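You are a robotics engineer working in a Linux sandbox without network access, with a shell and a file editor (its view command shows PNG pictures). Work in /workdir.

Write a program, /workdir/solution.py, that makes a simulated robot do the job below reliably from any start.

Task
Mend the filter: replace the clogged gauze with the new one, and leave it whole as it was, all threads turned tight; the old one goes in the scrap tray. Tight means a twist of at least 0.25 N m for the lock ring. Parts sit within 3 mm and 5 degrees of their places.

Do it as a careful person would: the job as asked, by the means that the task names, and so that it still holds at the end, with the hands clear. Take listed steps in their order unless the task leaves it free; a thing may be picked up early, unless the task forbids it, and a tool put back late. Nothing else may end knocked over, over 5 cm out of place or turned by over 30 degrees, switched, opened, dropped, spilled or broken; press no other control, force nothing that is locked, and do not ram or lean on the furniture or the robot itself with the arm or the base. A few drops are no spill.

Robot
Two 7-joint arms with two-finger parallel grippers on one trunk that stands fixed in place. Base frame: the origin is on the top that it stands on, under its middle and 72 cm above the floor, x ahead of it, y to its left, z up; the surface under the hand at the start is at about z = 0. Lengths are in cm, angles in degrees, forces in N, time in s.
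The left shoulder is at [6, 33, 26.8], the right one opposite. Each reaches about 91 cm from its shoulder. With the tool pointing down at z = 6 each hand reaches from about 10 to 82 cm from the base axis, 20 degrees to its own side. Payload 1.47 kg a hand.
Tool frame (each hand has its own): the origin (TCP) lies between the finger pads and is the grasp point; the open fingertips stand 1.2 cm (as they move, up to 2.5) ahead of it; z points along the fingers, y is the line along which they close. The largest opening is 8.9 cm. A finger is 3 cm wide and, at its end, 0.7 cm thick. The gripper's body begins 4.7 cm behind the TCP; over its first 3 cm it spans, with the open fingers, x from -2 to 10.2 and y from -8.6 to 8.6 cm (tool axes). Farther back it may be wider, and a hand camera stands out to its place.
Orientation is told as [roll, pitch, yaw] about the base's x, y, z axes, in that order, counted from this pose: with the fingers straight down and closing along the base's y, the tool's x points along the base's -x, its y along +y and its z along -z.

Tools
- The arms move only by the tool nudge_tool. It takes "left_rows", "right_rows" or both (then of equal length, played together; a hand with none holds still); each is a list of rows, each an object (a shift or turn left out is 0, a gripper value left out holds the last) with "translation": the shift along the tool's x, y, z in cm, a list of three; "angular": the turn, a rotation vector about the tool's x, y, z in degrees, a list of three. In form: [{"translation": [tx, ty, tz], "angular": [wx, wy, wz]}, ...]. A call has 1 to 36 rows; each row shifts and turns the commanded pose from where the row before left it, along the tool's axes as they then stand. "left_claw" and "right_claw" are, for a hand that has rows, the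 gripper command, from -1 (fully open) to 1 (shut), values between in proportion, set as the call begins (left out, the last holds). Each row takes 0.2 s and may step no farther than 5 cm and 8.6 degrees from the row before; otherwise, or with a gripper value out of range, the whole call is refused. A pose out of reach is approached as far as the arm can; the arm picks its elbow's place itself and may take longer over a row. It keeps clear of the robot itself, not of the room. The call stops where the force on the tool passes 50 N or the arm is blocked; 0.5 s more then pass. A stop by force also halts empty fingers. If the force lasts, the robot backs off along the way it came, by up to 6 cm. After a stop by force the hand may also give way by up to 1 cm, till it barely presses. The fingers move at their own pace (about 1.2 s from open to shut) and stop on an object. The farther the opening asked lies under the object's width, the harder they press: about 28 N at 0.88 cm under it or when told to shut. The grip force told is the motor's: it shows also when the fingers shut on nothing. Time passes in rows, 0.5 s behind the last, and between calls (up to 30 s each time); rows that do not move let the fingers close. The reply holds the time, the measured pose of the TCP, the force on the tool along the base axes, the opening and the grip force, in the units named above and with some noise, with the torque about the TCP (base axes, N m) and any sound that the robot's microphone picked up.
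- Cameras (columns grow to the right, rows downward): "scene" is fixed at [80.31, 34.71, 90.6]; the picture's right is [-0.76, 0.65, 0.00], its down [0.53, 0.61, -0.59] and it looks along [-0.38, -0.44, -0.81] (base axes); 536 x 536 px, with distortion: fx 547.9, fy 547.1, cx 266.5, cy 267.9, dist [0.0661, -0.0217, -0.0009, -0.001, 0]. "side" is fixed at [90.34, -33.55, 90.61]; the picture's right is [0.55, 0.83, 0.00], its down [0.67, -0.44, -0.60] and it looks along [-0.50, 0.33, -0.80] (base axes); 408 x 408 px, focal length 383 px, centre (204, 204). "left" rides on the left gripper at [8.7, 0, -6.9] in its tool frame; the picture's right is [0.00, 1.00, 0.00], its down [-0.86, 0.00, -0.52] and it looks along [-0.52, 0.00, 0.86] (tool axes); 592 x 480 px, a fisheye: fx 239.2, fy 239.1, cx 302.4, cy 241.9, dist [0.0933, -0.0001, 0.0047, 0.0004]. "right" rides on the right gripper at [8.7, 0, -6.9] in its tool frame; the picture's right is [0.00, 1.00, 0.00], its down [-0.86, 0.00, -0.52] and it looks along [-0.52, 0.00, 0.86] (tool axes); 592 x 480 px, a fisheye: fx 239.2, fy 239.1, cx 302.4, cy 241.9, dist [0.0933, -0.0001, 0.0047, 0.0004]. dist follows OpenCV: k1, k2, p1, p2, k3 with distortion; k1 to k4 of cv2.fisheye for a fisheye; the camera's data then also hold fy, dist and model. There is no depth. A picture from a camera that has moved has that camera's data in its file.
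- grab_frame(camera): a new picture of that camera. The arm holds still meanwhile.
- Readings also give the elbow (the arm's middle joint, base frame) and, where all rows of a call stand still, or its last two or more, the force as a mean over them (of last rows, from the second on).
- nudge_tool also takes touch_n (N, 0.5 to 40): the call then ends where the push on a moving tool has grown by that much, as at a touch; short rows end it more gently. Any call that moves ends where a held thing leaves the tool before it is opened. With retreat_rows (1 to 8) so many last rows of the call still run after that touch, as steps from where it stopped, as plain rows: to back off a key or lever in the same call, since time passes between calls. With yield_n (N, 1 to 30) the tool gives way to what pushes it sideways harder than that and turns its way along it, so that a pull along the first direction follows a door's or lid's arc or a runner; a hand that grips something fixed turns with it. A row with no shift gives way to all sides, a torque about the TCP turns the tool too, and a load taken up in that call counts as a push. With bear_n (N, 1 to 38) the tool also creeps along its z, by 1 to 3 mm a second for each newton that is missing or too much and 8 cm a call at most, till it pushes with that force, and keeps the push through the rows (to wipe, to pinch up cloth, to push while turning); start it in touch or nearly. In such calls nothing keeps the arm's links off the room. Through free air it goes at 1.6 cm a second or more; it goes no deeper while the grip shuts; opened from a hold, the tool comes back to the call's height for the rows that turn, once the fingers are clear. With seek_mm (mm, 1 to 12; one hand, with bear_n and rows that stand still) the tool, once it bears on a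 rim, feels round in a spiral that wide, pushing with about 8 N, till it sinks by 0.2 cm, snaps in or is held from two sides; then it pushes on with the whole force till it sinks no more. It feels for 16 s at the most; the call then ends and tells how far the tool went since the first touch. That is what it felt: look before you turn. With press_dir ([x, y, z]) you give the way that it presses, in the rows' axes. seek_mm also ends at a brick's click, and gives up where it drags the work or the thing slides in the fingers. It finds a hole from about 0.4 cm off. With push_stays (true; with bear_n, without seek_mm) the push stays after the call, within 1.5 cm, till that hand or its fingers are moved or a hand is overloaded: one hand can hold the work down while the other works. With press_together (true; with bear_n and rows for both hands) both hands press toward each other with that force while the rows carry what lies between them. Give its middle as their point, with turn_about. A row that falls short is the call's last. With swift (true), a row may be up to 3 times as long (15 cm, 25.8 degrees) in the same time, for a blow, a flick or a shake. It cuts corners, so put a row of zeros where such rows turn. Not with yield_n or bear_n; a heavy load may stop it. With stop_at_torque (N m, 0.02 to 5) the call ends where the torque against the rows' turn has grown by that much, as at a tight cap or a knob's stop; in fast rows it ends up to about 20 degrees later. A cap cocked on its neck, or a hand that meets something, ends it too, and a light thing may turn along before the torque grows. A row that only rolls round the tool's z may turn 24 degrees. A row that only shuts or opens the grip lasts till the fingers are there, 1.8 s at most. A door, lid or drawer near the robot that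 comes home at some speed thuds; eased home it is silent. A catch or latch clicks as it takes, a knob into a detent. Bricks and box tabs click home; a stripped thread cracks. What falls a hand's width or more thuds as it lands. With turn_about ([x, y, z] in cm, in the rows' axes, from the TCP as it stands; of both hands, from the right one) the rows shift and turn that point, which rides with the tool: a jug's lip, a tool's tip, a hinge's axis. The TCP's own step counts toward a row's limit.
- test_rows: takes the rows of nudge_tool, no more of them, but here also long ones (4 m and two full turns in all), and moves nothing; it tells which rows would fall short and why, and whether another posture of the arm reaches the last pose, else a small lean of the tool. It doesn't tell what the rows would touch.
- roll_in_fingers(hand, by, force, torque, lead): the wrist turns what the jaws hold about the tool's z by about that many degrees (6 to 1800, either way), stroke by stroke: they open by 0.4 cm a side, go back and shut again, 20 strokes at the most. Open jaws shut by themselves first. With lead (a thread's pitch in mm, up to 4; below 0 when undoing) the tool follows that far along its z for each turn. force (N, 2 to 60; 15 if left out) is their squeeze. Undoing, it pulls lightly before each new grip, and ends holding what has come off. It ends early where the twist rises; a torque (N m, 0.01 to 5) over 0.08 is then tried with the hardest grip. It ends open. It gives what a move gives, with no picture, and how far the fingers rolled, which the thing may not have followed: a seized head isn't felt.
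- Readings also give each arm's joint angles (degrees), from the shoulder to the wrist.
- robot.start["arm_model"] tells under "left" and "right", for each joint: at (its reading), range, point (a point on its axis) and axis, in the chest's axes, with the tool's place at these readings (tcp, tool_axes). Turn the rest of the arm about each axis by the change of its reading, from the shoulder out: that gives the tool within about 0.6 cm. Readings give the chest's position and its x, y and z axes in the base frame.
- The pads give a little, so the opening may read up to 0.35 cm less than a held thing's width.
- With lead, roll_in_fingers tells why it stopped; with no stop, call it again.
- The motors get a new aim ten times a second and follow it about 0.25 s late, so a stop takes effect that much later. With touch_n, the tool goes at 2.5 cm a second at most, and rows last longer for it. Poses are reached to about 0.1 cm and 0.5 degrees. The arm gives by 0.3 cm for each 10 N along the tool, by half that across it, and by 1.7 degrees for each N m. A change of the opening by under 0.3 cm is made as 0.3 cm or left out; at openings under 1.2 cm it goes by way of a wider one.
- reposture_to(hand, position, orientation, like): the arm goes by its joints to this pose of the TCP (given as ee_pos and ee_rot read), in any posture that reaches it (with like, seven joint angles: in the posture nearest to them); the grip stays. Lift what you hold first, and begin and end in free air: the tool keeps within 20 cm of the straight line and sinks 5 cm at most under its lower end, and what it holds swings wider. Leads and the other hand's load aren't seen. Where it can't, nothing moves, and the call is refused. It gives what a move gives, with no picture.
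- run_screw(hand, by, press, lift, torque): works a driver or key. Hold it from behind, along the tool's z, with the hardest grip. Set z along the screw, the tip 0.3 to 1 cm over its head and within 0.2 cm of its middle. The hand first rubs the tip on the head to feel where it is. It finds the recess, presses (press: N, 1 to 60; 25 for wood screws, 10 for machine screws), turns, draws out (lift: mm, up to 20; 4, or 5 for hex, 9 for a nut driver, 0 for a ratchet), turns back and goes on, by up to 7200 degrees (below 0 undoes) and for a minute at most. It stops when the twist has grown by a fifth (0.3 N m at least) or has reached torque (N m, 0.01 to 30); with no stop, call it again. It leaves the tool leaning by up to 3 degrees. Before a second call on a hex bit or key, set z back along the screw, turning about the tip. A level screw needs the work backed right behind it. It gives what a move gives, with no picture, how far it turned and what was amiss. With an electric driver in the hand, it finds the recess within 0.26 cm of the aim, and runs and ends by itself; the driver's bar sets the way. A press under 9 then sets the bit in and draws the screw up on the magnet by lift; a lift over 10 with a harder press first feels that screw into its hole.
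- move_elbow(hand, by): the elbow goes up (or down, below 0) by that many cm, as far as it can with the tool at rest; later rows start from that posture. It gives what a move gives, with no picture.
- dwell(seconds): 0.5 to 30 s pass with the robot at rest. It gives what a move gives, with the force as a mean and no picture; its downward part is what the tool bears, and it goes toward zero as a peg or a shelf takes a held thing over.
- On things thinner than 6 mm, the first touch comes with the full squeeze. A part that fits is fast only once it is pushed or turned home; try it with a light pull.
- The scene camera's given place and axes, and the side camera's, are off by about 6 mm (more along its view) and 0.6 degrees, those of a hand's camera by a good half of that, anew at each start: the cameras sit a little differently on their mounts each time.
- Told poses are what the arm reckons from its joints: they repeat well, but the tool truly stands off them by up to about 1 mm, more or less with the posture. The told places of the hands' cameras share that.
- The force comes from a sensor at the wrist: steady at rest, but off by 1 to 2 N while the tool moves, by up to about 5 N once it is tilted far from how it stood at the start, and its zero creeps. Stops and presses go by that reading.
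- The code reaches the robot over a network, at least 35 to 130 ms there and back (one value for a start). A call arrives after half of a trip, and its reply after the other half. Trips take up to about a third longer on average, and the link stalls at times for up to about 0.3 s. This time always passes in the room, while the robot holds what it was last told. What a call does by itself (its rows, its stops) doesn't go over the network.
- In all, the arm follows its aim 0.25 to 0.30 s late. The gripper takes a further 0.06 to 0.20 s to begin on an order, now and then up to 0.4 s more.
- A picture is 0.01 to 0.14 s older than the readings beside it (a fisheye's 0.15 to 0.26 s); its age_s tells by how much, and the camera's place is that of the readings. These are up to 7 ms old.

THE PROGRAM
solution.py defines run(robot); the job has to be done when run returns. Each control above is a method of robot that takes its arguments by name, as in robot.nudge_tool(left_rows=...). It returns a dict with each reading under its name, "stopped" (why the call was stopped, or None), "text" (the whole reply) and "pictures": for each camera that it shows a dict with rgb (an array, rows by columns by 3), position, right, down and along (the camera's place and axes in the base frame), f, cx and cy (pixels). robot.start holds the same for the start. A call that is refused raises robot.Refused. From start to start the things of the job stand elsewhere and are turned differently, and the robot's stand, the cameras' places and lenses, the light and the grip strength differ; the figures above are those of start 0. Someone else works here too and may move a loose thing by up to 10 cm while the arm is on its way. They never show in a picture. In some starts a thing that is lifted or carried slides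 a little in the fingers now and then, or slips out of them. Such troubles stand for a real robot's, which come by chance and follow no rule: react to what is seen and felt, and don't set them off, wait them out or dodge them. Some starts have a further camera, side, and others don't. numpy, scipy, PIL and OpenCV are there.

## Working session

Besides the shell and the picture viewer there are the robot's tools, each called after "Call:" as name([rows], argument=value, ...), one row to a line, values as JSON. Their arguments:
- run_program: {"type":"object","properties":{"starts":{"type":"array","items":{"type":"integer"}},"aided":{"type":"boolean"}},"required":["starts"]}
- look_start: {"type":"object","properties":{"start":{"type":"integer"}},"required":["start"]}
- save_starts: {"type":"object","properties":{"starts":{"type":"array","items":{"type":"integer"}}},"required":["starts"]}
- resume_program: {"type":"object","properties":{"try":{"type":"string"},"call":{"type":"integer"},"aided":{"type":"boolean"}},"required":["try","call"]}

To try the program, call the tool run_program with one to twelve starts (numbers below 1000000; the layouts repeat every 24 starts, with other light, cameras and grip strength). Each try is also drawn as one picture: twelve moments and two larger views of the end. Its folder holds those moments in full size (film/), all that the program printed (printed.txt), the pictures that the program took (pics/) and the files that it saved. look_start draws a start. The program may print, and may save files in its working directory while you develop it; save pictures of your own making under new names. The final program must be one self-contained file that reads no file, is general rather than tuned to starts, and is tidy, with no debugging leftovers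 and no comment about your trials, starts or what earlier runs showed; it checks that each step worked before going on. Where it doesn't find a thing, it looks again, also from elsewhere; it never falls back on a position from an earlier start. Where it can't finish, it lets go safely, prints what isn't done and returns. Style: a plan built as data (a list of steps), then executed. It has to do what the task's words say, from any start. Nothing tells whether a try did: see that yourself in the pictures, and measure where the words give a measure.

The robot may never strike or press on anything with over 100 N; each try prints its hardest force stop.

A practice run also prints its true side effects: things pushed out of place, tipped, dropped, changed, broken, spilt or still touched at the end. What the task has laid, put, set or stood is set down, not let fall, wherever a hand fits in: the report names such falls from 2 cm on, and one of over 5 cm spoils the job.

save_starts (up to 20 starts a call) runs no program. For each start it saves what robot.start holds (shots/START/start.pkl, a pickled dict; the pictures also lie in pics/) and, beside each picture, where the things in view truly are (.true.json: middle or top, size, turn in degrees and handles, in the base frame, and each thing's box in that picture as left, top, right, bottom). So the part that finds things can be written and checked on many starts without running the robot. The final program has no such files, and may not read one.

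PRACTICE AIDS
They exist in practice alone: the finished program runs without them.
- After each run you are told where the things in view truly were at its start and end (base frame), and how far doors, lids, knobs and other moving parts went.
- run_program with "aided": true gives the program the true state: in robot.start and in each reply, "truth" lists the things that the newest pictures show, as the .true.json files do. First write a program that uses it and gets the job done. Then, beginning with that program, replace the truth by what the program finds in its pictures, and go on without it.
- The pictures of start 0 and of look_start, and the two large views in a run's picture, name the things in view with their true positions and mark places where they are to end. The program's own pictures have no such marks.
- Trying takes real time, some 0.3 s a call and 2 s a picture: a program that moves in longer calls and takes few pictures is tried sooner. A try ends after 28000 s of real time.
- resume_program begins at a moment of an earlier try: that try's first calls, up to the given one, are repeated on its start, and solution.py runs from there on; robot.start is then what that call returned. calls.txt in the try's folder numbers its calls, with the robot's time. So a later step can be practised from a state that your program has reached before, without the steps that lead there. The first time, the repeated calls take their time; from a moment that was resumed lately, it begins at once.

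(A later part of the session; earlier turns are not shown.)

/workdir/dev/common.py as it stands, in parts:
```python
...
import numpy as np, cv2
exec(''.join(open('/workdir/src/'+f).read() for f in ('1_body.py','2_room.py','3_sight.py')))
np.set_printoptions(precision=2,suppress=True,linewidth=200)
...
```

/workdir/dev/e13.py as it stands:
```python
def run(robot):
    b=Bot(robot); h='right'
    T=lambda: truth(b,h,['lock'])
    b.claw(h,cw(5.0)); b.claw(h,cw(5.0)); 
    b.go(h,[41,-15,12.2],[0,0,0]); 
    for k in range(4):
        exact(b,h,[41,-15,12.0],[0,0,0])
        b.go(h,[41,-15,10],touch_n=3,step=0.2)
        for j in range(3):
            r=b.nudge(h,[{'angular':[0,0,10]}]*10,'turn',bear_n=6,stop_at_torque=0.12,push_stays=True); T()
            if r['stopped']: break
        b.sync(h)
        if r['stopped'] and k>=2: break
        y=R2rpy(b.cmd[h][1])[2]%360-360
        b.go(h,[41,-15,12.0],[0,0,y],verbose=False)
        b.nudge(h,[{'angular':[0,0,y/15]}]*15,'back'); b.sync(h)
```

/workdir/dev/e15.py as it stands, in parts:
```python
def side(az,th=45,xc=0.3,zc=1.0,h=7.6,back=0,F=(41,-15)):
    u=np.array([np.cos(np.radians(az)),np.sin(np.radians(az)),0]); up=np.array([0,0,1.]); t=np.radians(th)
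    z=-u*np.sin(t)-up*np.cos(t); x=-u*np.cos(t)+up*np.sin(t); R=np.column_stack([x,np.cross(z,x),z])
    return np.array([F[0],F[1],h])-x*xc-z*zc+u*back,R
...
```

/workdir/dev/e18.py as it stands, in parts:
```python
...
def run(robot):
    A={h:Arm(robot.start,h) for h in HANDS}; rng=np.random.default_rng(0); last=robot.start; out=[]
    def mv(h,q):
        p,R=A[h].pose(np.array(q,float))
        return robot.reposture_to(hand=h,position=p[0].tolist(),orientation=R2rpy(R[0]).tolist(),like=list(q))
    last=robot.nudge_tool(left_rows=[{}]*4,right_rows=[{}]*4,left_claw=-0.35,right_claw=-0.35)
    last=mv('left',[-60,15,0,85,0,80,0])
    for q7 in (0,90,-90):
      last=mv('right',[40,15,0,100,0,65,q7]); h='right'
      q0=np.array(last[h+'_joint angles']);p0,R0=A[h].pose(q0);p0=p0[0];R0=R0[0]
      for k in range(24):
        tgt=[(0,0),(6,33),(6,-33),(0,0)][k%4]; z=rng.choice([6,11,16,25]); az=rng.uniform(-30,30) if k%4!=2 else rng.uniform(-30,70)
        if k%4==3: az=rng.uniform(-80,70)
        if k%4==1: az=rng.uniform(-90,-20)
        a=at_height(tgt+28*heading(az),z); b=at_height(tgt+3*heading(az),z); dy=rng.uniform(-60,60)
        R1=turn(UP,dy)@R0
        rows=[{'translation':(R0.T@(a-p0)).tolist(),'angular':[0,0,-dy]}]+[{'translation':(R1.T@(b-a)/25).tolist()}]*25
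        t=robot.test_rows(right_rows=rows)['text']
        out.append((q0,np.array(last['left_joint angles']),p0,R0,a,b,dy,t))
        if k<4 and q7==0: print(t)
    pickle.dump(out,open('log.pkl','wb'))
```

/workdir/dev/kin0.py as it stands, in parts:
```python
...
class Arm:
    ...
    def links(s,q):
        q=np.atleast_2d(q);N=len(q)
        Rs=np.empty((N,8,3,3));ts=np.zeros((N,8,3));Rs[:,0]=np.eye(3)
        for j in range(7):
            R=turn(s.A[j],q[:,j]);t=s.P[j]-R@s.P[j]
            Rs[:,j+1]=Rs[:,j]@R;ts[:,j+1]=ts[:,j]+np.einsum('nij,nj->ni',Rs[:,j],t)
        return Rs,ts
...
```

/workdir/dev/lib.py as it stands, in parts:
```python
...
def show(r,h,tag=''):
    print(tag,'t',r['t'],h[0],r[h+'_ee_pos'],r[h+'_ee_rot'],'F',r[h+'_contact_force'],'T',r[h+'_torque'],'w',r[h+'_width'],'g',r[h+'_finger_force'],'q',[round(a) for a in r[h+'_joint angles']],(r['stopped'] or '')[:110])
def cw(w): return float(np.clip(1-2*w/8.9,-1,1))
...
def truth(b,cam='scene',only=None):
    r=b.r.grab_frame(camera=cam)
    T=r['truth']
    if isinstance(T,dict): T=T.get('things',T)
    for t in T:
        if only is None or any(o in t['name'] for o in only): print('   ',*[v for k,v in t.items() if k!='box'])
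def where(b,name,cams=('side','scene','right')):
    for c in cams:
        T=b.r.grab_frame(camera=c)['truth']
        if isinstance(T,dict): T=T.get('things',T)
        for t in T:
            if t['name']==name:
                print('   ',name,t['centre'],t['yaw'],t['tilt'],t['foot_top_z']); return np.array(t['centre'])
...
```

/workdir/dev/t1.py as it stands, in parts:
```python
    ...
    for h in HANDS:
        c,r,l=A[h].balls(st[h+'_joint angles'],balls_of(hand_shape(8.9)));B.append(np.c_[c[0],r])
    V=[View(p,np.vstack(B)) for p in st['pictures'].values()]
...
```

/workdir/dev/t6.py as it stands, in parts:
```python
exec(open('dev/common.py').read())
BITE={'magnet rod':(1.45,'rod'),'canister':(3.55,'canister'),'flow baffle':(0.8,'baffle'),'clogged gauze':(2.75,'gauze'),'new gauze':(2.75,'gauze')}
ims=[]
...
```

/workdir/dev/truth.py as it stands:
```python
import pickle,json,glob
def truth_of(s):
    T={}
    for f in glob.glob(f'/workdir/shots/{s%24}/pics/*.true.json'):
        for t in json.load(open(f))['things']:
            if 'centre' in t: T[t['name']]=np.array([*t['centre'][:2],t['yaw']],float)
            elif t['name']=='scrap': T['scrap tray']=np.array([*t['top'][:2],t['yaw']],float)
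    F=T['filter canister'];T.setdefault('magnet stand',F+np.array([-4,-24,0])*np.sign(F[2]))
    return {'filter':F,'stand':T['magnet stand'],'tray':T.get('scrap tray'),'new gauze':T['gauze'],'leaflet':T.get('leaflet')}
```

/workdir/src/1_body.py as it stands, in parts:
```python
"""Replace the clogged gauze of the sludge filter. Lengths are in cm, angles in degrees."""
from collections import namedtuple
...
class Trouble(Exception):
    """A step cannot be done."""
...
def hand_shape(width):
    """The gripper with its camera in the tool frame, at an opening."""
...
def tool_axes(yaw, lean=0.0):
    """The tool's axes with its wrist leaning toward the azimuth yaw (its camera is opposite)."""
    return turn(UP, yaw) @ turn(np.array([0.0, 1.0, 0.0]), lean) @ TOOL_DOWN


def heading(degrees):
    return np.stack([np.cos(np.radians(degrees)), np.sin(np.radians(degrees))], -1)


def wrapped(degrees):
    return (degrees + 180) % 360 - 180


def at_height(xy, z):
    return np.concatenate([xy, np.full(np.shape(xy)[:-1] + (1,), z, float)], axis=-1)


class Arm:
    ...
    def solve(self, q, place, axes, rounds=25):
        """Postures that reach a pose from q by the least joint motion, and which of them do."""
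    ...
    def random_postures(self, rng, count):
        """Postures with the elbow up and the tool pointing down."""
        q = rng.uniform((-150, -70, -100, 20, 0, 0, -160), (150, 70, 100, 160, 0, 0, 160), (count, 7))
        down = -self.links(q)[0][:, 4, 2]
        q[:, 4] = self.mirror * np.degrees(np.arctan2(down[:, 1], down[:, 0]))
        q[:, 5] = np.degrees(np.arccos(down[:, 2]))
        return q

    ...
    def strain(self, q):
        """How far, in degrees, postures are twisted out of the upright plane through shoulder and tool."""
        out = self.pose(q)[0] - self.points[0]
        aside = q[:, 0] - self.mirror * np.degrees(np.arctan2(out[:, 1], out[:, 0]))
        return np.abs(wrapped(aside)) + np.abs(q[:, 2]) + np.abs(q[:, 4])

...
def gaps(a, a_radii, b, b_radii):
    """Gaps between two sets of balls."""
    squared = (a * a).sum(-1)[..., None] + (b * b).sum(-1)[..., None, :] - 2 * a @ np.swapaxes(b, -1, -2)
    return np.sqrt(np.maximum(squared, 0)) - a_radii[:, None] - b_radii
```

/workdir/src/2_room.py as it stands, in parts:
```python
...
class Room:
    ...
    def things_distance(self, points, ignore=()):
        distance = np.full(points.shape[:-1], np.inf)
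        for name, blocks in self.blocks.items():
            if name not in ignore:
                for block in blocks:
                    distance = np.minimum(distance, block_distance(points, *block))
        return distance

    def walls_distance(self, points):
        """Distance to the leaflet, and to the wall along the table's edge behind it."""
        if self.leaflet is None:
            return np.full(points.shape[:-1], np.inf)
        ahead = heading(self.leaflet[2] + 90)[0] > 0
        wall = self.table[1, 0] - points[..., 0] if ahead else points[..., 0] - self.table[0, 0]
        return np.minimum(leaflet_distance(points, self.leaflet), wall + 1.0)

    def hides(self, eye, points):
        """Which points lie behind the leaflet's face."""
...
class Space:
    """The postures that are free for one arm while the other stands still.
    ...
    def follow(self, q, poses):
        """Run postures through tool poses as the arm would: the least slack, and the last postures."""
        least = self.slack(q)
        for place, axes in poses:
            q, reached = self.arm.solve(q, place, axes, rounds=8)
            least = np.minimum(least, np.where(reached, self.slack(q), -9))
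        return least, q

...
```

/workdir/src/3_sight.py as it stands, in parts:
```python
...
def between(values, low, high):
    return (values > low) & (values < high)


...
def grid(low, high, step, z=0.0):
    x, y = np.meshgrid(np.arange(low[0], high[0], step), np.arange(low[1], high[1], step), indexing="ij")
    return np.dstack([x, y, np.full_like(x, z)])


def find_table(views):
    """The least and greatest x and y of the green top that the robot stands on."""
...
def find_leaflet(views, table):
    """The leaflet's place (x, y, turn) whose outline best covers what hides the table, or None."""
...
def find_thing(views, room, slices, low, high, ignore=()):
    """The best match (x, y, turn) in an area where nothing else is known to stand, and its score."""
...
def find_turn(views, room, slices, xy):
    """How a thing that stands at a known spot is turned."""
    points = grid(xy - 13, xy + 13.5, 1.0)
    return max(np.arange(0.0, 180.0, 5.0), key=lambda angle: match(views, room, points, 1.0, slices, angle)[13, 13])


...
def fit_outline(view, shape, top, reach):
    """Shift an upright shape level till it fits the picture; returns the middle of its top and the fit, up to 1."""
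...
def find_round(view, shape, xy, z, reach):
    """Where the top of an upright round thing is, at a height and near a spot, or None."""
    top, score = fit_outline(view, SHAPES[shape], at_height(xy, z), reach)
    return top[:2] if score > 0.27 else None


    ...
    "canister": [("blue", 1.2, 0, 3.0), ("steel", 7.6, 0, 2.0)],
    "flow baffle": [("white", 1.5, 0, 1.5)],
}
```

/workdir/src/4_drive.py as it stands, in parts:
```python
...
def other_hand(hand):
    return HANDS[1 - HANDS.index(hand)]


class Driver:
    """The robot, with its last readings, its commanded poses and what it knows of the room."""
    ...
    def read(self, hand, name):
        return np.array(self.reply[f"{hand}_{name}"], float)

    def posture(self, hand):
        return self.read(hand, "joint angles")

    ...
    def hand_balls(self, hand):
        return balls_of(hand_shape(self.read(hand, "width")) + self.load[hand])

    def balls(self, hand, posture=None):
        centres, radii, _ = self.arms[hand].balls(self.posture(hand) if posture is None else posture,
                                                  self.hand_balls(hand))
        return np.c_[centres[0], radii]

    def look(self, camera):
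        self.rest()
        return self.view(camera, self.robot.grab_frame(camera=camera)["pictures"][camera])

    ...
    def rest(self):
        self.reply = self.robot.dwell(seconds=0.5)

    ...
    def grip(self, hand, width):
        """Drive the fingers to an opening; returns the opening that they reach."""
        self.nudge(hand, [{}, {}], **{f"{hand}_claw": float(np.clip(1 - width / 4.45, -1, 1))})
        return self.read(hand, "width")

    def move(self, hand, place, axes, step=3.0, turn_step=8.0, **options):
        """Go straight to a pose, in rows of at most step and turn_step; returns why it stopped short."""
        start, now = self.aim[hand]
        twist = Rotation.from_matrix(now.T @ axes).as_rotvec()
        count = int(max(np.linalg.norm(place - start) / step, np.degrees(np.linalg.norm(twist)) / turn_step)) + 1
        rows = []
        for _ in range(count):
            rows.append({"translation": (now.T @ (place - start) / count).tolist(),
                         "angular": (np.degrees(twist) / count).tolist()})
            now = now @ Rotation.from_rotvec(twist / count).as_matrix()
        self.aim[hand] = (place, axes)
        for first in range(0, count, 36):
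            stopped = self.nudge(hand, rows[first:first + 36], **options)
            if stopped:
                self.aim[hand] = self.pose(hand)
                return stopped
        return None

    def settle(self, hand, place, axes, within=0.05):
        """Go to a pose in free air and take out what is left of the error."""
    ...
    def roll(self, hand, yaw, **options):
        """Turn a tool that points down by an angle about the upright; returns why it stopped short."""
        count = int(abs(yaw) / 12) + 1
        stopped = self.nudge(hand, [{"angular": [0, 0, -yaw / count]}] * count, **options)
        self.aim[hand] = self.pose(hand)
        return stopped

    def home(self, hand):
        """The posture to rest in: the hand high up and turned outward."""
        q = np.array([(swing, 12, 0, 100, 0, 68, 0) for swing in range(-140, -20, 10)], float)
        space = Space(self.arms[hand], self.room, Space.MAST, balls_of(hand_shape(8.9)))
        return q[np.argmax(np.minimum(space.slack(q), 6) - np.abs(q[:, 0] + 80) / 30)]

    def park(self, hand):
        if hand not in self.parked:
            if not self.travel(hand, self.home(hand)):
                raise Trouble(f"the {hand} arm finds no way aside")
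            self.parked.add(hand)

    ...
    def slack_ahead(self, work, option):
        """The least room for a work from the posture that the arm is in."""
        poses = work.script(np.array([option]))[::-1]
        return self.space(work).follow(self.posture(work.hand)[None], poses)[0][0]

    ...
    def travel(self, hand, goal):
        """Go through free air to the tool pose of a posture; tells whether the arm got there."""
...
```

```bash
cd /workdir; cat > src/5_job.py <<'EOF'


# ---------------------------------------------------------------- the job

# width: where it is gripped; bite: how far the fingertips reach below its top; radius and length: of its
# outline as it hangs in the hand; seat and height: its top in the filter and over what it is set down on.
Part = namedtuple("Part", "name shape width bite radius length seat height")
ROD = Part("magnet rod", "knob", 2.4, 1.45, 1.2, 6.1, 16.9, 6.6)
CANISTER = Part("canister", "canister", 4.35, 3.55, 3.0, 9.0, 15.2, 7.8)
BAFFLE = Part("flow baffle", "baffle", 3.15, 0.8, 1.6, 1.8, 13.9, 1.8)
OLD_GAUZE = Part("clogged gauze", "gauze", 2.9, 2.75, 1.5, 5.8, 12.8, 5.8)
NEW_GAUZE = Part("new gauze", "gauze", 2.9, 2.75, 1.5, 5.8, 12.8, 5.8)

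# The places that take parts: the shape and the height of their mouth, and their own block.
MOUTHS = {"filter": ("cup", 8.2), "stand": ("stand", 3.0), "tray": (None, 0.4)}
FIXTURES = {"filter": (0, 8.2, 2.8), "stand": (0, 3.0, 2.4), "tray": (TRAY_HALF, 2.5, 0)}
RING_WIDTH, RING_RUN, RING_TIGHT = 5.9, 1250, 0.45
FINGERTIP, OPENING = 2.4, 2.2
LEANS = (0.0, 20.0, -25.0, 45.0, 55.0)
LOOSEN, TIGHTEN = 1, -1

# top: the middle of the upright part's top in the tool frame.
Hold = namedtuple("Hold", "hand part lean top")


def hold_on(hand, part, lean):
    """The hold that takes an upright part with the lowest corner of the pads."""
    slant = np.sin(np.radians(lean))
    depth = part.bite - 1.5 * abs(slant) * (1 - abs(slant))
    return Hold(hand, part, lean, depth * tool_axes(0.0, lean)[2] + (-1.5 * slant, 0, FINGERTIP))


def load_of(hold):
    """The held part as a capsule in the tool frame."""
    part, down = hold.part, -tool_axes(0.0, hold.lean)[2]
    depths = min(part.radius, part.length / 2), max(part.length - 0.7 * part.radius, part.length / 2)
    return [(*(hold.top + down * depth for depth in depths), part.radius + 0.2)]


def top_at(part, place):
    return part.seat if place == "filter" else part.height + (place == "tray") * MOUTHS["tray"][1]


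def rise(part):
    """How far a part is lifted straight up."""
    return 9.0 - FINGERTIP + part.bite


def held_pose(hold, xy, top, yaw):
    """The tool's pose that has the top of the held part at a spot."""
    axes = tool_axes(yaw, hold.lean)
    return at_height(xy, top) - axes @ hold.top, axes


def look_pose(xy, z, yaw, lean=0.0, aside=0.0):
    """The tool's pose at a height from which its camera looks at a spot."""
    aside = aside + np.maximum(10 * np.sin(np.radians(lean)), 0)
    return at_height(xy + aside[..., None] * heading(yaw), z), tool_axes(yaw, lean)


def ring_pose(xy, azimuth, back=0.0, lift=0.0):
    """The tool's pose that holds the lock ring from the side."""
    axes = tool_axes(azimuth, 45.0)
    return at_height(xy + back * heading(azimuth), 7.7 + lift) - 0.3 * axes[..., 0] - axes[..., 2], axes


def sweep(xy, yaw, turns):
    """The tool's poses as its fingertips on the lock ring go from each of some turns to the next."""
    angles = [a for ends in zip(turns, turns[1:]) for a in np.linspace(*ends, int(np.ptp(ends) / 30), endpoint=False)]
    return [(at_height(xy, 10.8), tool_axes(yaw + angle)) for angle in angles + [turns[-1]]]


def spiral():
    """Small offsets in the order in which they are tried."""
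    yield np.zeros(2)
    for radius, count in ((0.13, 6), (0.26, 10), (0.4, 14)):
        yield from radius * heading(np.arange(count) * 360 / count)


class Job:
    def __init__(self, robot):
        self.drv = Driver(robot)
        self.room = self.drv.room
        self.views = [self.drv.view(camera, picture) for camera, picture in robot.start["pictures"].items()]
        self.fixed_cameras = [camera for camera in robot.start["pictures"] if camera not in HANDS]
        self.places = {}  # the filter, the stand, the tray and each part's spot on the table: x, y, turn
        self.where = {**dict.fromkeys((OLD_GAUZE, BAFFLE, CANISTER, ROD), "filter"), NEW_GAUZE: NEW_GAUZE.name}
        self.last_hand = None

    # ------------------------------------------------------------ finding things

    def furnish(self):
        """Tell the room what stands where."""
        blocks = {name: [(place, *FIXTURES[name])] for name, place in self.places.items() if name in FIXTURES}
        if "filter" in blocks:
            board = self.places["filter"]
            blocks["board"] = [(board, BOARD_HALF, 1.5), (board, (8.0, 0.0), 6.0, 1.8)]
        for part, name in self.where.items():
            if name in self.places:
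                blocks.setdefault(name, []).append((self.places[name], 0, top_at(part, name), part.radius))
        self.room.blocks = blocks

    def set_place(self, name, xy, angle=None):
        self.places[name] = np.r_[xy[:2], self.places[name][2] if angle is None else angle]
        self.furnish()

    def survey(self):
        """Look over the table from above and note what stands where."""
        for hand in HANDS * 2 + (None,):
            self.room.table = find_table(self.views)
            self.room.leaflet = find_leaflet(self.views, self.room.table)
            if hand:
                self.look_around(hand, self.views, *self.room.table)
        self.search("filter", self.views, *self.room.table)
        self.turn_board(self.views)
        for name in ("tray", "stand", NEW_GAUZE.name):
            self.search(name, self.views, *self.room.table)

    def turn_board(self, views):
        xy = self.places["filter"][:2]
        self.set_place("filter", xy, find_turn(views, self.room, LOOKS["board"], xy))

    def look_around(self, hand, views, low, high):
        """Add a picture from high up of the part of an area that some views show least."""
        drv, arm = self.drv, self.drv.arms[hand]
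        points = grid(np.maximum(low, self.room.table[0]) + 2, np.minimum(high, self.room.table[1]), 4.0)
        known = sum((v.sees(points) & ~self.room.hides(v.eye, points)) * (np.linalg.norm(points - v.eye, axis=2) < 65)
                    for v in views).ravel()
        q = arm.random_postures(drv.rng, 3000)
        place, axes = arm.pose(q)
        slack = Space(arm, self.room, drv.balls(other_hand(hand)), drv.hand_balls(hand)).slack(q)
        good = (slack > 4) & between(place[:, 2], 32, 48) & (np.abs(q[:, [2, 4]]).max(1) < 50)
        if good.any():
            q, place, axes = q[good], place[good], axes[good]
            rays = points.reshape(-1, 3) - (place + axes @ (8.7, 0, -6.9))[:, None]
            ranges = np.linalg.norm(rays, axis=2)
            shown = (np.einsum("nij,nj->ni", rays, axes @ (-0.3, 0, 0.95)) > 0.72 * ranges) & (ranges < 65)
            effort = np.abs(q - drv.posture(hand))[:, :6].sum(1)
            drv.travel(hand, q[(shown @ 0.3 ** known / len(known) - effort / 5000).argmax()])
            views.append(drv.look(hand))

    def search(self, name, views, low, high):
        """Find a thing in an area, with more views if these do not show it."""
        for hand in HANDS * 3:
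            score, place = find_thing(views, self.room, LOOKS[name], low, high, ignore=(name, "board" * (name == "filter")))
            if score > 0.28:
                return self.set_place(name, place, place[2])
            self.look_around(hand, views, low, high)
        raise Trouble(f"the {name} is not found")

    def find_again(self, name, view):
        """Find a thing that is not where it was, from new pictures alone."""
        views, xy = [view] + [self.drv.look(camera) for camera in self.fixed_cameras], self.places[name][:2]
        try:
            self.search(name, views, xy - 16, xy + 16)
        except Trouble:
            self.search(name, views, *self.room.table)

    def calibrate(self):
        """Learn how each hand's camera sits on its mount, from views of the rod's knob from several sides."""
        drv, views = self.drv, []
        options = np.array([(yaw, lean) for yaw in YAWS[::2] for lean in (0.0, 25.0)])
        for hand in sorted(set(HANDS) - set(drv.mounts)):
            sightings, apart = [], np.full(len(options), 180.0)
            drv.grip(hand, 6.0)
            for height in (10, 6, 13, 7, 10, 8, 12):
                xy = self.places["filter"][:2]
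                work = Work(hand, lambda o: [look_pose(xy, ROD.seat + height, o[:, 0], o[:, 1])], options,
                            hand_shape(6.0), liking=apart / 50 - options[:, 1] / 20)
                if len(sightings) == 5 or drv.stance(work).slack < 0:
                    continue
                apart = np.minimum(apart, np.abs(wrapped(options[:, 0] - drv.take(work)[0])))
                views.append(drv.look(hand))
                found = find_round(views[-1], ROD.shape, xy, ROD.seat, 3.0)
                if found is not None:
                    sightings.append((views[-1], at_height(found, ROD.seat)))
                    self.set_place("filter", found)
            if len(sightings) >= 4:
                mount, leftover = fit_mount(sightings)
                if leftover > 0.25:
                    raise Trouble(f"the {hand} camera's views of the knob do not agree")
                drv.mounts[hand], self.last_hand = mount, hand
        if not drv.mounts:
            raise Trouble("no hand sees the knob")
        self.turn_board(self.views + views)

    def mouth(self, place):
        """The shape and the height of the topmost thing at a place."""
        tops = [(top_at(part, place), part.shape) for part, at in self.where.items() if at == place]
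        return max(tops)[::-1] if tops else MOUTHS.get(place, (None, 0.0))

    def measure(self, view, place):
        """Where a close view shows a place to be, or None."""
        xy, (shape, z) = self.places[place][:2], self.mouth(place)
        if shape:
            return find_round(view, shape, xy, z, 1.2 if place == "filter" else 3.0)
        if place == "tray":
            score, found = find_thing([view], self.room, LOOKS[place], xy - 16, xy + 16, ignore=(place,))
            return found[:2] if score > 0.28 else None
        points = grid(xy - 3, xy + 3, 0.5)
        return xy if (view.shows("other", points) * view.sees(points)).mean() < 0.2 else None

    def visit(self, place, work_at):
        """Bring a hand to where a work at a place begins, and measure the place; returns the option chosen."""
        for _ in range(4):
            work, expected = work_at(self.places[place][:2]), self.places[place][:2]
            option = self.drv.take(work)
            view = self.drv.look(work.hand)
            found = self.measure(view, place)
            if found is not None:
                self.set_place(place, found)
                if np.linalg.norm(found - expected) < 1.5:
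                    return option
            elif place not in self.room.blocks:
                raise Trouble("the spot on the table is taken")
            elif place != "filter":
                self.find_again(place, view)
        raise Trouble(f"the {place} is not seen as it should be")

    # ------------------------------------------------------------ moving parts

    def part_work(self, hold, place, xy, options=YAWS, liking=0.0):
        """The work of taking or leaving a part at a place; options are yaws, or spots with yaws."""
        part, top = hold.part, top_at(hold.part, place)

        def script(o):
            spot, yaw = (xy, o) if o.ndim == 1 else (o[:, :2], o[:, 2])
            return ([held_pose(hold, spot, top + share * rise(part), yaw) for share in (0, 0.5, 1)]
                    + [look_pose(spot, top + 9, yaw, hold.lean, 1.5 * part.radius)])

        return Work(hold.hand, script, options, hand_shape(part.width + OPENING) + load_of(hold), (place,), liking)

    def choose_hold(self, part, places):
        """The hold that has most room at some places, and that room."""
        choices = []
        for lean in LEANS:
            for hand in self.drv.mounts:
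                hold = hold_on(hand, part, lean)
                stances = [self.drv.stance(self.part_work(hold, p, self.places[p][:2])) for p in places]
                worth = min(s.score for s in stances) + 0.4 * (hand == self.last_hand) - abs(lean) / 70
                choices.append((worth, min(s.slack for s in stances), hold))
            _, slack, hold = max(choices, key=lambda choice: choice[0])
            if slack > 1.0:
                break
        return hold, slack

    def free_spot(self, hold):
        """A bare spot on the table for a part, near the filter and out of the way of the other work."""
        room, drv = self.room, self.drv
        points = grid(room.table[0] + 7, room.table[1] - 6, 3.0)
        bare = np.max([v.shows("table", points) * v.sees(points) for v in self.views], axis=0) > 0.5
        feet = np.vstack([Space.MAST[:4]] + [arm.link_balls[0] for arm in drv.arms.values()])
        apart = np.minimum.reduce([room.things_distance(points), room.walls_distance(points),
                                   gaps(points, np.zeros(points.shape[1]), feet[:, :3], feet[:, 3]).min(2)])
        spots, apart = points[bare & (apart > 6)][:, :2], apart[bare & (apart > 6)]
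        liking = (np.minimum(apart, 10) - 0.4 * np.linalg.norm(spots - self.places["filter"][:2], axis=1)) / 5
        best = np.argsort(-liking)[:24]
        options = np.array([(*spots[i], yaw) for i in best for yaw in YAWS[::4]])
        work = self.part_work(hold, hold.part.name, None, options, np.repeat(liking[best], len(YAWS[::4])))
        return drv.stance(work).option[:2]

    def carry(self, part, goal):
        """Take a part from where it is to the filter, the stand, the tray or the table."""
        if self.where[part] == goal:
            return
        hold, slack = self.choose_hold(part, [self.where[part]] + [goal] * (goal != "table"))
        if slack < 0 and goal != "table" and part != ROD:
            self.carry(part, "table")
            hold, _ = self.choose_hold(part, [self.where[part], goal])
        self.last_hand, origin = hold.hand, self.where[part]
        self.pick(hold)
        try:
            self.put(hold, goal)
        except Trouble:
            if self.where[part] is None:
                self.put(hold, origin if part == ROD else "table")
            raise

    def pick(self, hold):
        drv, hand, part, place = self.drv, hold.hand, hold.part, self.where[hold.part]
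        drv.grip(hand, part.width + OPENING)
        yaw = self.visit(place, lambda xy: self.part_work(hold, place, xy))

        def pose(lift):
            return held_pose(hold, self.places[place][:2], top_at(part, place) + lift, yaw)

        drv.move(hand, *pose(rise(part)))
        try:
            drv.settle(hand, *pose(part.bite + 0.8), within=0.15)
            if drv.move(hand, *pose(0), step=0.5, touch_n=3):
                raise Trouble(f"the fingers meet something at the {part.name}")
            drv.settle(hand, *pose(0))
            if abs(drv.grip(hand, part.width - 0.45) - part.width) > 0.25:
                raise Trouble(f"the {part.name} is not in the fingers")
            if part == BAFFLE and place == "filter":  # a twist frees it from the gauze that clings to it
                yaw += 23
                drv.move(hand, *pose(-0.08), turn_step=2.0)
            if (drv.move(hand, *pose(1.3), step=0.1, touch_n=5)
                    or drv.move(hand, *pose(rise(part)), step=0.5, touch_n=5)):
                drv.move(hand, *pose(0), step=0.15, touch_n=3)
                raise Trouble(f"the {part.name} does not come free")
        except Trouble:
            drv.grip(hand, part.width + OPENING)
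            drv.move(hand, *pose(rise(part)), step=0.6)
            raise
        drv.load[hand], self.where[part] = load_of(hold), None
        if place == part.name:
            del self.places[place]
        self.furnish()

    def put(self, hold, goal):
        drv, hand, part = self.drv, hold.hand, hold.part
        place = part.name if goal == "table" else goal
        if goal == "table":
            self.set_place(place, self.free_spot(hold), 0.0)
        yaw = self.visit(place, lambda xy: self.part_work(hold, place, xy))
        xy, top = self.places[place][:2], top_at(part, place)

        def pose(lift, offset=0.0):
            return held_pose(hold, xy + offset, top + lift, yaw)

        drv.move(hand, *pose(rise(part)))
        clear = self.mouth(place)[1] + part.length - top + 0.5
        for offset in spiral():
            drv.settle(hand, *pose(clear, offset))
            drv.move(hand, *pose(-0.5, offset), step=0.15, touch_n=2)
            short = drv.pose(hand)[0][2] - pose(0)[0][2]
            self.log("put", part.name, offset.round(2), "short", round(short, 2))
            if short < 0.4:
                break
            clear = min(clear, short + 0.35)
            drv.move(hand, *pose(short + 0.35, offset), step=0.1)
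        else:
            drv.move(hand, *pose(rise(part)), step=0.5)
            raise Trouble(f"the {part.name} does not go in")
        drv.grip(hand, part.width + OPENING)
        drv.load[hand], self.where[part] = [], place
        self.furnish()
        drv.move(hand, *pose(part.bite + 0.8, offset), step=0.6)
        drv.move(hand, *pose(rise(part)))
        self.visit(place, lambda xy: self.part_work(hold, place, xy, np.array([yaw])))

    # ------------------------------------------------------------ the lock ring

    def side_work(self, hand, xy):
        """The work of turning the ring a little with a grip from the side; options are the wrist's azimuths."""
        steps = ((20, 0, 0), (-20, 0, 0), (0, 0, 0), (0, 3, 0), (0, 3, 6), (0, 3, 12))
        return Work(hand, lambda o: [ring_pose(xy, o + swing, back, lift) for swing, back, lift in steps],
                    YAWS, hand_shape(7.5), ("filter", "board"))

    def spin_work(self, hand, xy, stroke):
        """The work of spinning the ring from above; options are the yaws in the middle of a stroke."""
        return Work(hand, lambda o: (sweep(xy, o, (stroke / 2, -stroke / 2, 0))
                                     + [look_pose(xy, CANISTER.seat + height, o) for height in (2, 9)]),
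                    YAWS[::2], hand_shape(5.3), ("filter", "board"))

    def best_stance(self, work_of):
        """The best stance of either hand for a work at the filter, and that hand."""
        stances = {hand: self.drv.stance(work_of(hand, self.places["filter"][:2])) for hand in self.drv.mounts}
        hand = max(stances, key=lambda hand: stances[hand].score + 0.3 * (hand == self.last_hand))
        return stances[hand], hand

    def twist(self, hand):
        """The mean torque on a tool at rest about the filter's axis."""
        drv, readings = self.drv, []
        for _ in range(3):
            drv.rest()
            lever, force = (drv.pose(hand)[0][:2] - self.places["filter"][:2]) / 100, drv.read(hand, "contact_force")
            readings.append(drv.read(hand, "torque")[2] + lever[0] * force[1] - lever[1] * force[0])
        self.log("twist", np.round(readings, 2))
        return np.mean(readings)

    def wrench_ring(self, sense):
        """Grip the ring from the side and break it loose or turn it tight."""
        drv = self.drv
        self.last_hand = hand = self.best_stance(self.side_work)[1]
        drv.grip(hand, 7.5)
        azimuth = self.visit("filter", lambda xy: self.side_work(hand, xy))
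        xy = self.places["filter"][:2]
        drv.settle(hand, *ring_pose(xy, azimuth, 3, 9), within=0.2)
        try:
            if any(drv.move(hand, *ring_pose(xy, azimuth, back), step=0.5, touch_n=4) for back in (3, 0)):
                raise Trouble("the fingers meet something at the lock ring")
            drv.settle(hand, *ring_pose(xy, azimuth))
            zero = self.twist(hand)
            if abs(drv.grip(hand, RING_WIDTH - 1.0) - RING_WIDTH) > 0.25:
                raise Trouble("the lock ring is not in the fingers")
            if sense == LOOSEN:
                azimuth += 20
                if drv.move(hand, *ring_pose(xy, azimuth), turn_step=1.0):
                    raise Trouble("the lock ring does not come loose")
                return
            for _ in range(50):
                azimuth -= 0.4
                drv.move(hand, *ring_pose(xy, azimuth))
                if self.twist(hand) - zero > RING_TIGHT:
                    return
            raise Trouble("the lock ring does not get tight")
        finally:
            drv.grip(hand, 7.5)
            drv.move(hand, *ring_pose(xy, azimuth, 3, max(drv.pose(hand)[0][2] - ring_pose(xy, 0.0)[0][2], 0)), step=1.0)
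            drv.move(hand, *ring_pose(xy, azimuth, 3, 12))

    def spin_ring(self, sense):
        """Run the loose ring off, or down to its seat, with the fingertips on its top."""
        for stroke in (300, 240, 180, 120, 60):
            stance, hand = self.best_stance(lambda hand, xy: self.spin_work(hand, xy, stroke))
            if stance.slack > 1.0:
                break
        self.last_hand, turned = hand, 0
        while turned < (RING_RUN if sense == LOOSEN else 1.5 * RING_RUN):
            strokes, seated = self.stroke_ring(hand, sense, stroke, -(-RING_RUN // stroke) - turned // stroke)
            turned += strokes * stroke
            if seated:
                return
        if sense == TIGHTEN:
            raise Trouble("the lock ring does not come to its seat")

    def stroke_ring(self, hand, sense, stroke, count):
        """Spin the ring while the arm has room, by up to count strokes; returns how many, and if it is seated."""
        drv = self.drv
        drv.grip(hand, 5.3)
        yaw = self.visit("filter", lambda xy: self.spin_work(hand, xy, stroke))
        xy, half = self.places["filter"][:2], sense * stroke / 2
        space, at = drv.space(self.spin_work(hand, xy, stroke)), 0.0
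        drv.settle(hand, *look_pose(xy, 18.5, yaw), within=0.1)
        try:
            if drv.move(hand, *look_pose(xy, 12.2, yaw), step=0.5, touch_n=3):
                raise Trouble("the fingers meet the canister")
            drv.grip(hand, 4.95)
            for done in range(1, max(count, 1) + 1):
                drv.roll(hand, -half - at)
                at = -half
                drv.settle(hand, *look_pose(xy, 12.0, yaw + at), within=0.08)
                drv.move(hand, *look_pose(xy, 10.2, yaw + at), step=0.2, touch_n=3)
                stopped = drv.roll(hand, 2 * half, bear_n=6, **({"stop_at_torque": 0.12} if sense == TIGHTEN else {}))
                place, axes = drv.pose(hand)
                at = wrapped(np.degrees(np.arctan2(-axes[0, 1], axes[1, 1])) - yaw)
                self.log("stroke", stroke, round(place[2], 2), stopped, drv.posture(hand).round())
                drv.move(hand, *look_pose(xy, 12.2, yaw + at), step=0.4)
                if sense == TIGHTEN and stopped and place[2] < 10.95:
                    return done, True
                if space.follow(drv.posture(hand), sweep(xy, yaw, (at, -half, half)))[0] < 0:
                    break
            return done, False
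        finally:
            drv.grip(hand, 5.6)
            drv.move(hand, *look_pose(xy, CANISTER.seat + 9, yaw + at), step=1.5)

    def stand_clear(self):
        for hand in (self.last_hand, other_hand(self.last_hand)) if self.last_hand else ():
            self.drv.park(hand)

    def log(self, *words):
        pass


# After a trouble a step is tried again, beginning so many steps back.
Step = namedtuple("Step", "title action arguments back", defaults=((), 0))
PLAN = [
    Step("look over the table", Job.survey),
    Step("learn how the hand cameras sit", Job.calibrate),
    Step("put the magnet rod in its stand", Job.carry, (ROD, "stand")),
    Step("break the lock ring loose", Job.wrench_ring, (LOOSEN,)),
    Step("run the lock ring off", Job.spin_ring, (LOOSEN,)),
    Step("set the canister and ring aside", Job.carry, (CANISTER, "table"), back=1),
    Step("set the flow baffle aside", Job.carry, (BAFFLE, "table")),
    Step("put the clogged gauze in the scrap tray", Job.carry, (OLD_GAUZE, "tray")),
    Step("fit the new gauze", Job.carry, (NEW_GAUZE, "filter")),
    Step("fit the flow baffle", Job.carry, (BAFFLE, "filter")),
    Step("fit the canister and ring", Job.carry, (CANISTER, "filter")),
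    Step("run the lock ring on", Job.spin_ring, (TIGHTEN,)),
    Step("tighten the lock ring", Job.wrench_ring, (TIGHTEN,), back=1),
    Step("fit the magnet rod", Job.carry, (ROD, "filter")),
    Step("take the hands away", Job.stand_clear),
]


def run(robot):
    job, troubles, number = Job(robot), [0] * len(PLAN), 0
    while number < len(PLAN):
        step = PLAN[number]
        try:
            job.log("STEP", step.title)
            step.action(job, *step.arguments)
            number += 1
        except Trouble as trouble:
            troubles[number] += 1
            print(f"Trouble with the step '{step.title}': {trouble}.")
            if troubles[number] > 3:
                print("Not done: " + "; ".join(step.title for step in PLAN[number:]) + ".")
                return
            number -= step.back
    print("The filter is mended.")
EOF
cat > dev/aid.py <<'EOF'


# ---- development aids
import pickle, time, traceback, sys, zlib
np.set_printoptions(precision=2, suppress=True, linewidth=200)
SHOTS = []
LOG = open('log.txt', 'w')
NAMES = {'knob':['magnet rod'],'canister':['filter canister'],'baffle':['flow baffle'],'gauze':['gauze','clogged gauze'],'stand':['magnet stand'],'cup':[]}
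TRUE = {'magnet rod':'magnet rod','canister':'filter canister','flow baffle':'flow baffle','clogged gauze':'clogged gauze','new gauze':'gauze'}
def log(*w): print(*w, file=LOG, flush=True)
class Spy:
    def __init__(s, robot):
        s.r=robot; s.start=robot.start; s.Refused=robot.Refused; s.n=0; s.truth=robot.start.get('truth'); s.t=0; s.seen={}
    def __getattr__(s, name):
        def call(**kw):
            s.n+=1
            try: r=getattr(s.r,name)(**kw)
            except s.r.Refused as e:
                log('   #%d REFUSED'%s.n,name,str(e)[:150]); raise
            s.t=r.get('t',s.t)
            if name=='grab_frame':
                s.truth=r.get('truth'); s.pic=r['pictures'][kw['camera']]
                for t in things(s):
                    if 'centre' in t and t['name'] in ('gauze','magnet stand','scrap tray','leaflet') and t['centre'][2]<3.2:
                        o=s.seen.get(t['name'])
                        if o is not None and np.linalg.norm(np.subtract(o,t['centre']))>0.6: log('   #%d MOVED'%s.n,t['name'],o,t['centre']); print('MOVED',t['name'],o,t['centre'],'call',s.n)
                        s.seen[t['name']]=t['centre']
            extra=[l for l in r['text'].split('\n') if l and not l.startswith(('t:','left_','right_','chest','left joints','right joints','head pan'))]
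            if name!='grab_frame' and extra and not (('touch_n' in kw and 'changed by as much' in extra[0] or 'torque grew' in extra[0]) and len(extra)==1):
                log('   #%d'%s.n,name,' | '.join(extra)[:300])
            if name=='reposture_to':
                e=np.array(r[kw['hand']+'_joint angles'])-kw['like']
                if np.abs(e).max()>15: log('   #%d posture off'%s.n,np.round(kw['like']),e.round())
            return r
        return call
def things(spy):
    T=spy.truth or []
    return T.get('things',T) if isinstance(T,dict) else T
def small(pic):
    p=dict(pic); p['jpg']=cv2.imencode('.png',np.asarray(p.pop('rgb'),np.uint8))[1]; return p
Job.log=lambda s,*w: log('#%d t%.0f'%(s.drv.robot.n,s.drv.robot.t),*w)
AXIS=[]; HOLD={}
_measure=Job.measure
def measure(s,view,place):
    xy=s.places[place][:2]; shape,z=s.mouth(place); spy=s.drv.robot
    found=_measure(s,view,place)
    c=[np.r_[t['centre'][:2],t['foot_top_z'][1],t['tilt']] for t in things(spy) if t['name'] in NAMES.get(shape,['scrap tray'] if place=='tray' else [])]
    if shape=='cup' and AXIS: c=[np.r_[AXIS[0],z,0]]
    true=min(c,key=lambda p:np.linalg.norm(p[:3]-np.r_[xy,z])) if c else None
    if shape=='knob' and not AXIS and true is not None: AXIS.append(true[:2])
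    SHOTS[-1].update(kind='measure',place=place,shape=shape,xy=xy,top=z,true=true,found=found)
    score=fit_outline(view,SHAPES[shape],at_height(xy if found is None else found,z),0.3)[1] if shape else 0
    s.log('measure',place,shape,'expected',xy,z,'true',true,'error',None if found is None or true is None else found-true[:2],'found',found,'score %.2f'%score)
    return found
Job.measure=measure
def inhand(drv,hand):
    hold=HOLD.get(hand)
    if not hold or not drv.load[hand]: return
    p,R=drv.pose(hand)
    for t in things(drv.robot):
        if t['name']==TRUE[hold.part.name]:
            up=tool_axes(0.0,hold.lean)[2]
            off=R.T@(np.array(t['centre'])-p)-(hold.top-up*t['size'][2]/2)
            SHOTS[-1].update(hold=tuple(hold[:1])+(tuple(hold.part),)+tuple(hold[2:]),off=off,tilt=t['tilt'])
            w='inhand',hold.part.name,'lean',hold.lean,'off',off,'tilt',t['tilt'],'width',drv.read(hand,'width')
            log('#%d'%drv.robot.n,*w)
            if np.abs(off).max()>0.25 or t['tilt']>2: print('SLID',*w,'call',drv.robot.n)
_pick=Job.pick
def pick(s,hold):
    s.log('hold',hold.hand,hold.part.name,hold.lean); HOLD[hold.hand]=hold
    _pick(s,hold); s.drv.look(hold.hand)
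Job.pick=pick
_take=Driver.take
def take(s,work):
    o=_take(s,work); log('   took',work.hand,'option',o,'slack %.1f'%s.slack_ahead(work,o),s.posture(work.hand).round(),'strain %.0f'%s.arms[work.hand].strain(s.posture(work.hand)[None])[0]); return o
Driver.take=take
_survey=Job.survey
def survey(s):
    _survey(s); s.log('survey',s.room.table.ravel(),s.room.leaflet,s.places)
_cal=Job.calibrate
def calibrate(s):
    _cal(s); s.log('mounts',s.drv.mounts,s.places['filter'])
PLAN=[p._replace(action={_survey:survey,_cal:calibrate}.get(p.action,p.action)) for p in PLAN]
_fm=fit_mount
def fit_mount(sg):
    r=_fm(sg); log('   leftover %.2f of %d'%(r[1],len(sg))); return r
_look=Driver.look
def look(s,camera):
    v=_look(s,camera)
    SHOTS.append(dict(kind='any',camera=camera,pic=small(s.robot.pic),truth=things(s.robot),n=s.robot.n,mount=s.mounts.get(camera),pose=s.pose(camera) if camera in HANDS else None,balls=np.vstack([Space.MAST]+[s.balls(h) for h in HANDS])))
    if camera in HANDS: inhand(s,camera)
    return v
Driver.look=look
_run=run
def run(robot):
    spy=Spy(robot); t0=time.process_time()
    try: _run(spy)
    except Exception: traceback.print_exc(file=sys.stdout)
    print('calls',spy.n,'t %.0f'%spy.t,'cpu %.0f'%(time.process_time()-t0))
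    pickle.dump(SHOTS,open('shots.pkl','wb'))
EOF
cat > dev/fake.py <<'EOF'
# kinematic stand-in for the robot: tests the planning on the layouts, with the true places
import sys,time,pickle
src=''.join(open('/workdir/src/'+f).read() for f in sorted(__import__('os').listdir('/workdir/src')) if f.endswith('.py'))
exec(src); exec(open('/workdir/dev/truth.py').read())
np.set_printoptions(precision=1,suppress=True,linewidth=200)
rooms=pickle.load(open('/workdir/dev/rooms.pkl','rb'))
class Fake:
    class Refused(Exception): pass
    def __init__(s,n):
        s.start=pickle.load(open(f'/workdir/shots/{n}/start.pkl','rb')); s.A={h:Arm(s.start,h) for h in HANDS}
        s.q={h:np.array(s.start[h+'_joint angles'],float) for h in HANDS}; s.w={h:8.9 for h in HANDS}; s.n=0; s.swings=0; s.tz=0; s.ring=0
    def reply(s,stopped=None):
        s.n+=1; r={'stopped':stopped}
        for h in HANDS:
            p,R=s.A[h].pose(s.q[h])
            r.update({h+'_ee_pos':p[0],h+'_ee_rot':Rotation.from_matrix(R[0]@TOOL_DOWN).as_euler('xyz',degrees=True),h+'_joint angles':s.q[h],h+'_width':s.w[h],h+'_contact_force':np.zeros(3),h+'_torque':np.array([0,0,s.tz])})
        return r
    def dwell(s,seconds): s.tz+=0.03; return s.reply()
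    def reposture_to(s,hand,position,orientation,like): s.q[hand]=np.array(like); s.swings+=1; return s.reply()
    def nudge_tool(s,**kw):
        h='left' if 'left_rows' in kw else 'right'; A=s.A[h]; p,R=[x[0] for x in A.pose(s.q[h])]
        if h+'_claw' in kw:
            w=(1-kw[h+'_claw'])*4.45
            s.w[h]=next((x for x,d in ((2.4,.45),(4.35,.45),(3.15,.45),(2.9,.45),(5.9,1)) if abs(w+d-x)<1e-3),w)
        for row in kw[h+'_rows']:
            p=p+R@np.array(row.get('translation',[0,0,0]),float); R=R@Rotation.from_rotvec(row.get('angular',[0,0,0]),degrees=True).as_matrix()
            q,ok=A.solve(s.q[h],p,R); s.q[h]=q[0]
            if not ok[0]: print('   !! unreachable',h,p,q[0]); return s.reply('blocked')
        if 'stop_at_torque' in kw:
            s.ring+=abs(sum(r['angular'][2] for r in kw[h+'_rows']))
            if s.ring>1090: return s.reply('torque')
        return s.reply()
class Bare:
    def shows(s,c,p): return np.ones(p.shape[:2])
    def sees(s,p): return np.ones(p.shape[:2],bool)
def test(n,verbose=False,move=None):
    T=truth_of(n); out=[]; F=Fake(n)
    def survey(s):
        s.room.table,s.room.leaflet=rooms[n]; s.views=[Bare()]
        if T['leaflet'] is not None: s.room.leaflet=T['leaflet']
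        for k in ('filter','tray','stand','new gauze'):
            p=T[k] if T[k] is not None else print('no',k)
            s.set_place(k,p,p[2])
        s.drv.mounts={h:np.zeros(6) for h in HANDS}
        if move: move(s)
    Job.measure=lambda s,v,p:s.places[p][:2]
    Driver.look=lambda s,c:None
    Driver.view=lambda s,c,p:None
    Job.log=lambda s,*w: (print(*w) if verbose else None, out.append('|') if w[0]=='STEP' else None)
    def take(s,work):
        o=_take(s,work); sl=s.slack_ahead(work,o); st=s.arms[work.hand].strain(s.posture(work.hand)[None])[0]
        if verbose: print('   took',work.hand,work.near,o,'%.1f'%sl,s.posture(work.hand).round())
        out.append('%s%.1f'%(work.hand[0],sl)+('*'*int(st/80))); return o
    Driver.take=take
    def pick(s,hold):
        if hold.lean: out.append('L%d'%hold.lean)
        _pick(s,hold)
    Job.pick=pick
    PLAN[0]=PLAN[0]._replace(action=survey); PLAN[1]=PLAN[1]._replace(action=lambda s:None)
    t0=time.time(); run(F); print(n,' '.join(out),'swings',F.swings,'%.0fs'%(time.time()-t0),flush=True)
_take=Driver.take; _pick=Job.pick
if __name__=='__main__':
    for n in sys.argv[1:]: test(int(n),len(sys.argv)==2)
EOF
timeout 550 python3 dev/fake.py 0
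```

```text
STEP look over the table
STEP learn how the hand cameras sit
STEP put the magnet rod in its stand
Trouble with the step 'put the magnet rod in its stand': the left arm finds no way aside.
STEP put the magnet rod in its stand
Trouble with the step 'put the magnet rod in its stand': the left arm finds no way aside.
STEP put the magnet rod in its stand
Trouble with the step 'put the magnet rod in its stand': the left arm finds no way aside.
STEP put the magnet rod in its stand
Trouble with the step 'put the magnet rod in its stand': the left arm finds no way aside.
Not done: put the magnet rod in its stand; break the lock ring loose; run the lock ring off; set the canister and ring aside; set the flow baffle aside; put the clogged gauze in the scrap tray; fit the new gauze; fit the flow baffle; fit the canister and ring; run the lock ring on; tighten the lock ring; fit the magnet rod; take the hands away.
0 | | | | | | swings 0 19s
```

```bash
cd /workdir; cat > dev/f1.py <<'EOF'
exec(open('/workdir/dev/fake.py').read().split("if __name__")[0])
for n in range(24):
    F=Fake(n); Driver.view=lambda s,c,p:None
    d=Driver(F); d.room.table,d.room.leaflet=rooms[n]; T=truth_of(n)
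    if T['leaflet'] is not None: d.room.leaflet=T['leaflet']
    o=[]
    for h in HANDS:
        sp=Space(d.arms[h],d.room,d.balls(other_hand(h)),d.hand_balls(h)); q=d.home(h)
        o+=[h,d.posture(h).round(),sp.slack(d.posture(h)),q[0],sp.slack(q)]
    print(n,*o)
EOF
python3 dev/f1.py
```

```text
0 left [  34.  -10.    4.   94.    1.   95. -142.] [2.1] -90.0 [1.8] right [  57.  -53.  -32.  129.  -25.   99. -147.] [-1.5] -80.0 [6.5]
1 left [  42.    3.    6.   90.   -0.   88. -132.] [6.6] -80.0 [17.1] right [-59. -31.  22. 116.  11.  93. 141.] [10.1] -80.0 [17.]
2 left [  35.    2.   11.   82.   -0.   95. -134.] [5.9] -90.0 [4.6] right [-66. -24.  33. 112.  13.  89. 145.] [3.3] -90.0 [5.8]
3 left [  41.    8.   11.   84.   -2.   88. -128.] [14.3] -80.0 [17.] right [-59. -29.  21. 122.  10.  85. 139.] [10.7] -80.0 [17.]
4 left [-46. -40.  13. 115.   9. 104. 146.] [8.3] -80.0 [17.1] right [  51.   -3.    5.   98.    0.   86. -124.] [15.6] -80.0 [17.1]
5 left [  43.    3.    6.  100.   -0.   77. -132.] [3.] -80.0 [17.] right [-53. -41.  16. 120.  10.  99. 141.] [10.] -80.0 [16.1]
6 left [  28.   -4.   14.   91.    1.   93. -138.] [-0.2] -80.0 [-0.4] right [  61.  -44.  -24.  126.  -16.   95. -138.] [-6.2] -60.0 [4.9]
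7 left [-51. -38.  18. 122.  11.  94. 144.] [9.] -80.0 [17.] right [  50.   -5.    4.   96.    0.   88. -125.] [15.2] -80.0 [17.]
8 left [  44.    7.    7.   90.   -1.   84. -129.] [4.1] -80.0 [17.1] right [-71. -26.  41. 108.  16.  92. 147.] [8.] -80.0 [14.8]
9 left [  27.    8.   13.   86.   -2.   86. -140.] [6.5] -80.0 [5.] right [-10. -19. -10. 114.  -3.  85. 162.] [-0.3] -90.0 [4.]
10 left [  42.  -16.    6.  111.    2.   86. -133.] [4.7] -30.0 [0.6] right [  60.  -50.  -21.  120.  -16.  107. -139.] [1.4] -80.0 [8.5]
11 left [  38.  -16.   -2.  114.   -1.   83. -144.] [3.9] -30.0 [1.4] right [  75.  -42.  -41.  122.  -26.   93. -139.] [1.9] -80.0 [7.5]
12 left [-40. -27.   9. 112.   4.  94. 149.] [7.3] -80.0 [17.] right [  50.   -6.    4.   99.    0.   87. -126.] [15.] -80.0 [17.]
13 left [-51. -41.  20. 129.  13.  90. 145.] [8.7] -80.0 [17.1] right [  41.    2.    6.   92.   -0.   86. -133.] [12.7] -80.0 [17.1]
14 left [-51. -28.  13. 112.   6.  95. 141.] [9.9] -80.0 [17.] right [  41.    3.    7.   93.   -0.   84. -132.] [13.] -80.0 [17.1]
15 left [  41.   -5.   12.   95.    1.   90. -126.] [14.9] -80.0 [17.] right [-51. -39.  26. 128.  16.  88. 150.] [2.8] -80.0 [12.4]
16 left [  33.   -7.    8.  112.    1.   75. -139.] [-4.3] -60.0 [1.9] right [-55. -44.  25. 117.  18. 103. 147.] [-9.6] -50.0 [2.7]
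17 left [-42. -34.   9. 123.   5.  90. 146.] [8.5] -80.0 [17.1] right [  70.  -37.  -49.  114.  -27.   92. -154.] [5.8] -80.0 [16.2]
18 left [  50.  -16.  -13.  100.   -4.   95. -142.] [3.3] -30.0 [0.7] right [  68.  -32.  -28.  117.  -14.   92. -136.] [2.] -80.0 [7.5]
19 left [  41.    3.    7.  100.   -0.   77. -131.] [3.8] -80.0 [17.1] right [-78. -17.  41.  96.  11.  97. 144.] [9.1] -80.0 [13.5]
20 left [-49. -41.  13. 122.   9.  98. 142.] [9.6] -80.0 [17.] right [  50.   -4.    5.   94.    0.   90. -125.] [15.4] -80.0 [17.]
21 left [-44. -35.  12. 125.   7.  89. 145.] [8.6] -80.0 [17.] right [  43.    4.    6.   94.   -0.   82. -131.] [13.3] -80.0 [17.]
22 left [-66. -20.  34. 116.  11.  81. 144.] [9.] -80.0 [17.] right [  50.   -4.    4.   90.    0.   94. -126.] [15.] -80.0 [17.]
23 left [-47. -37.  23. 117.  14.  97. 153.] [5.9] -80.0 [17.1] right [  42.    3.    5.   83.   -0.   94. -133.] [12.6] -80.0 [17.]
```

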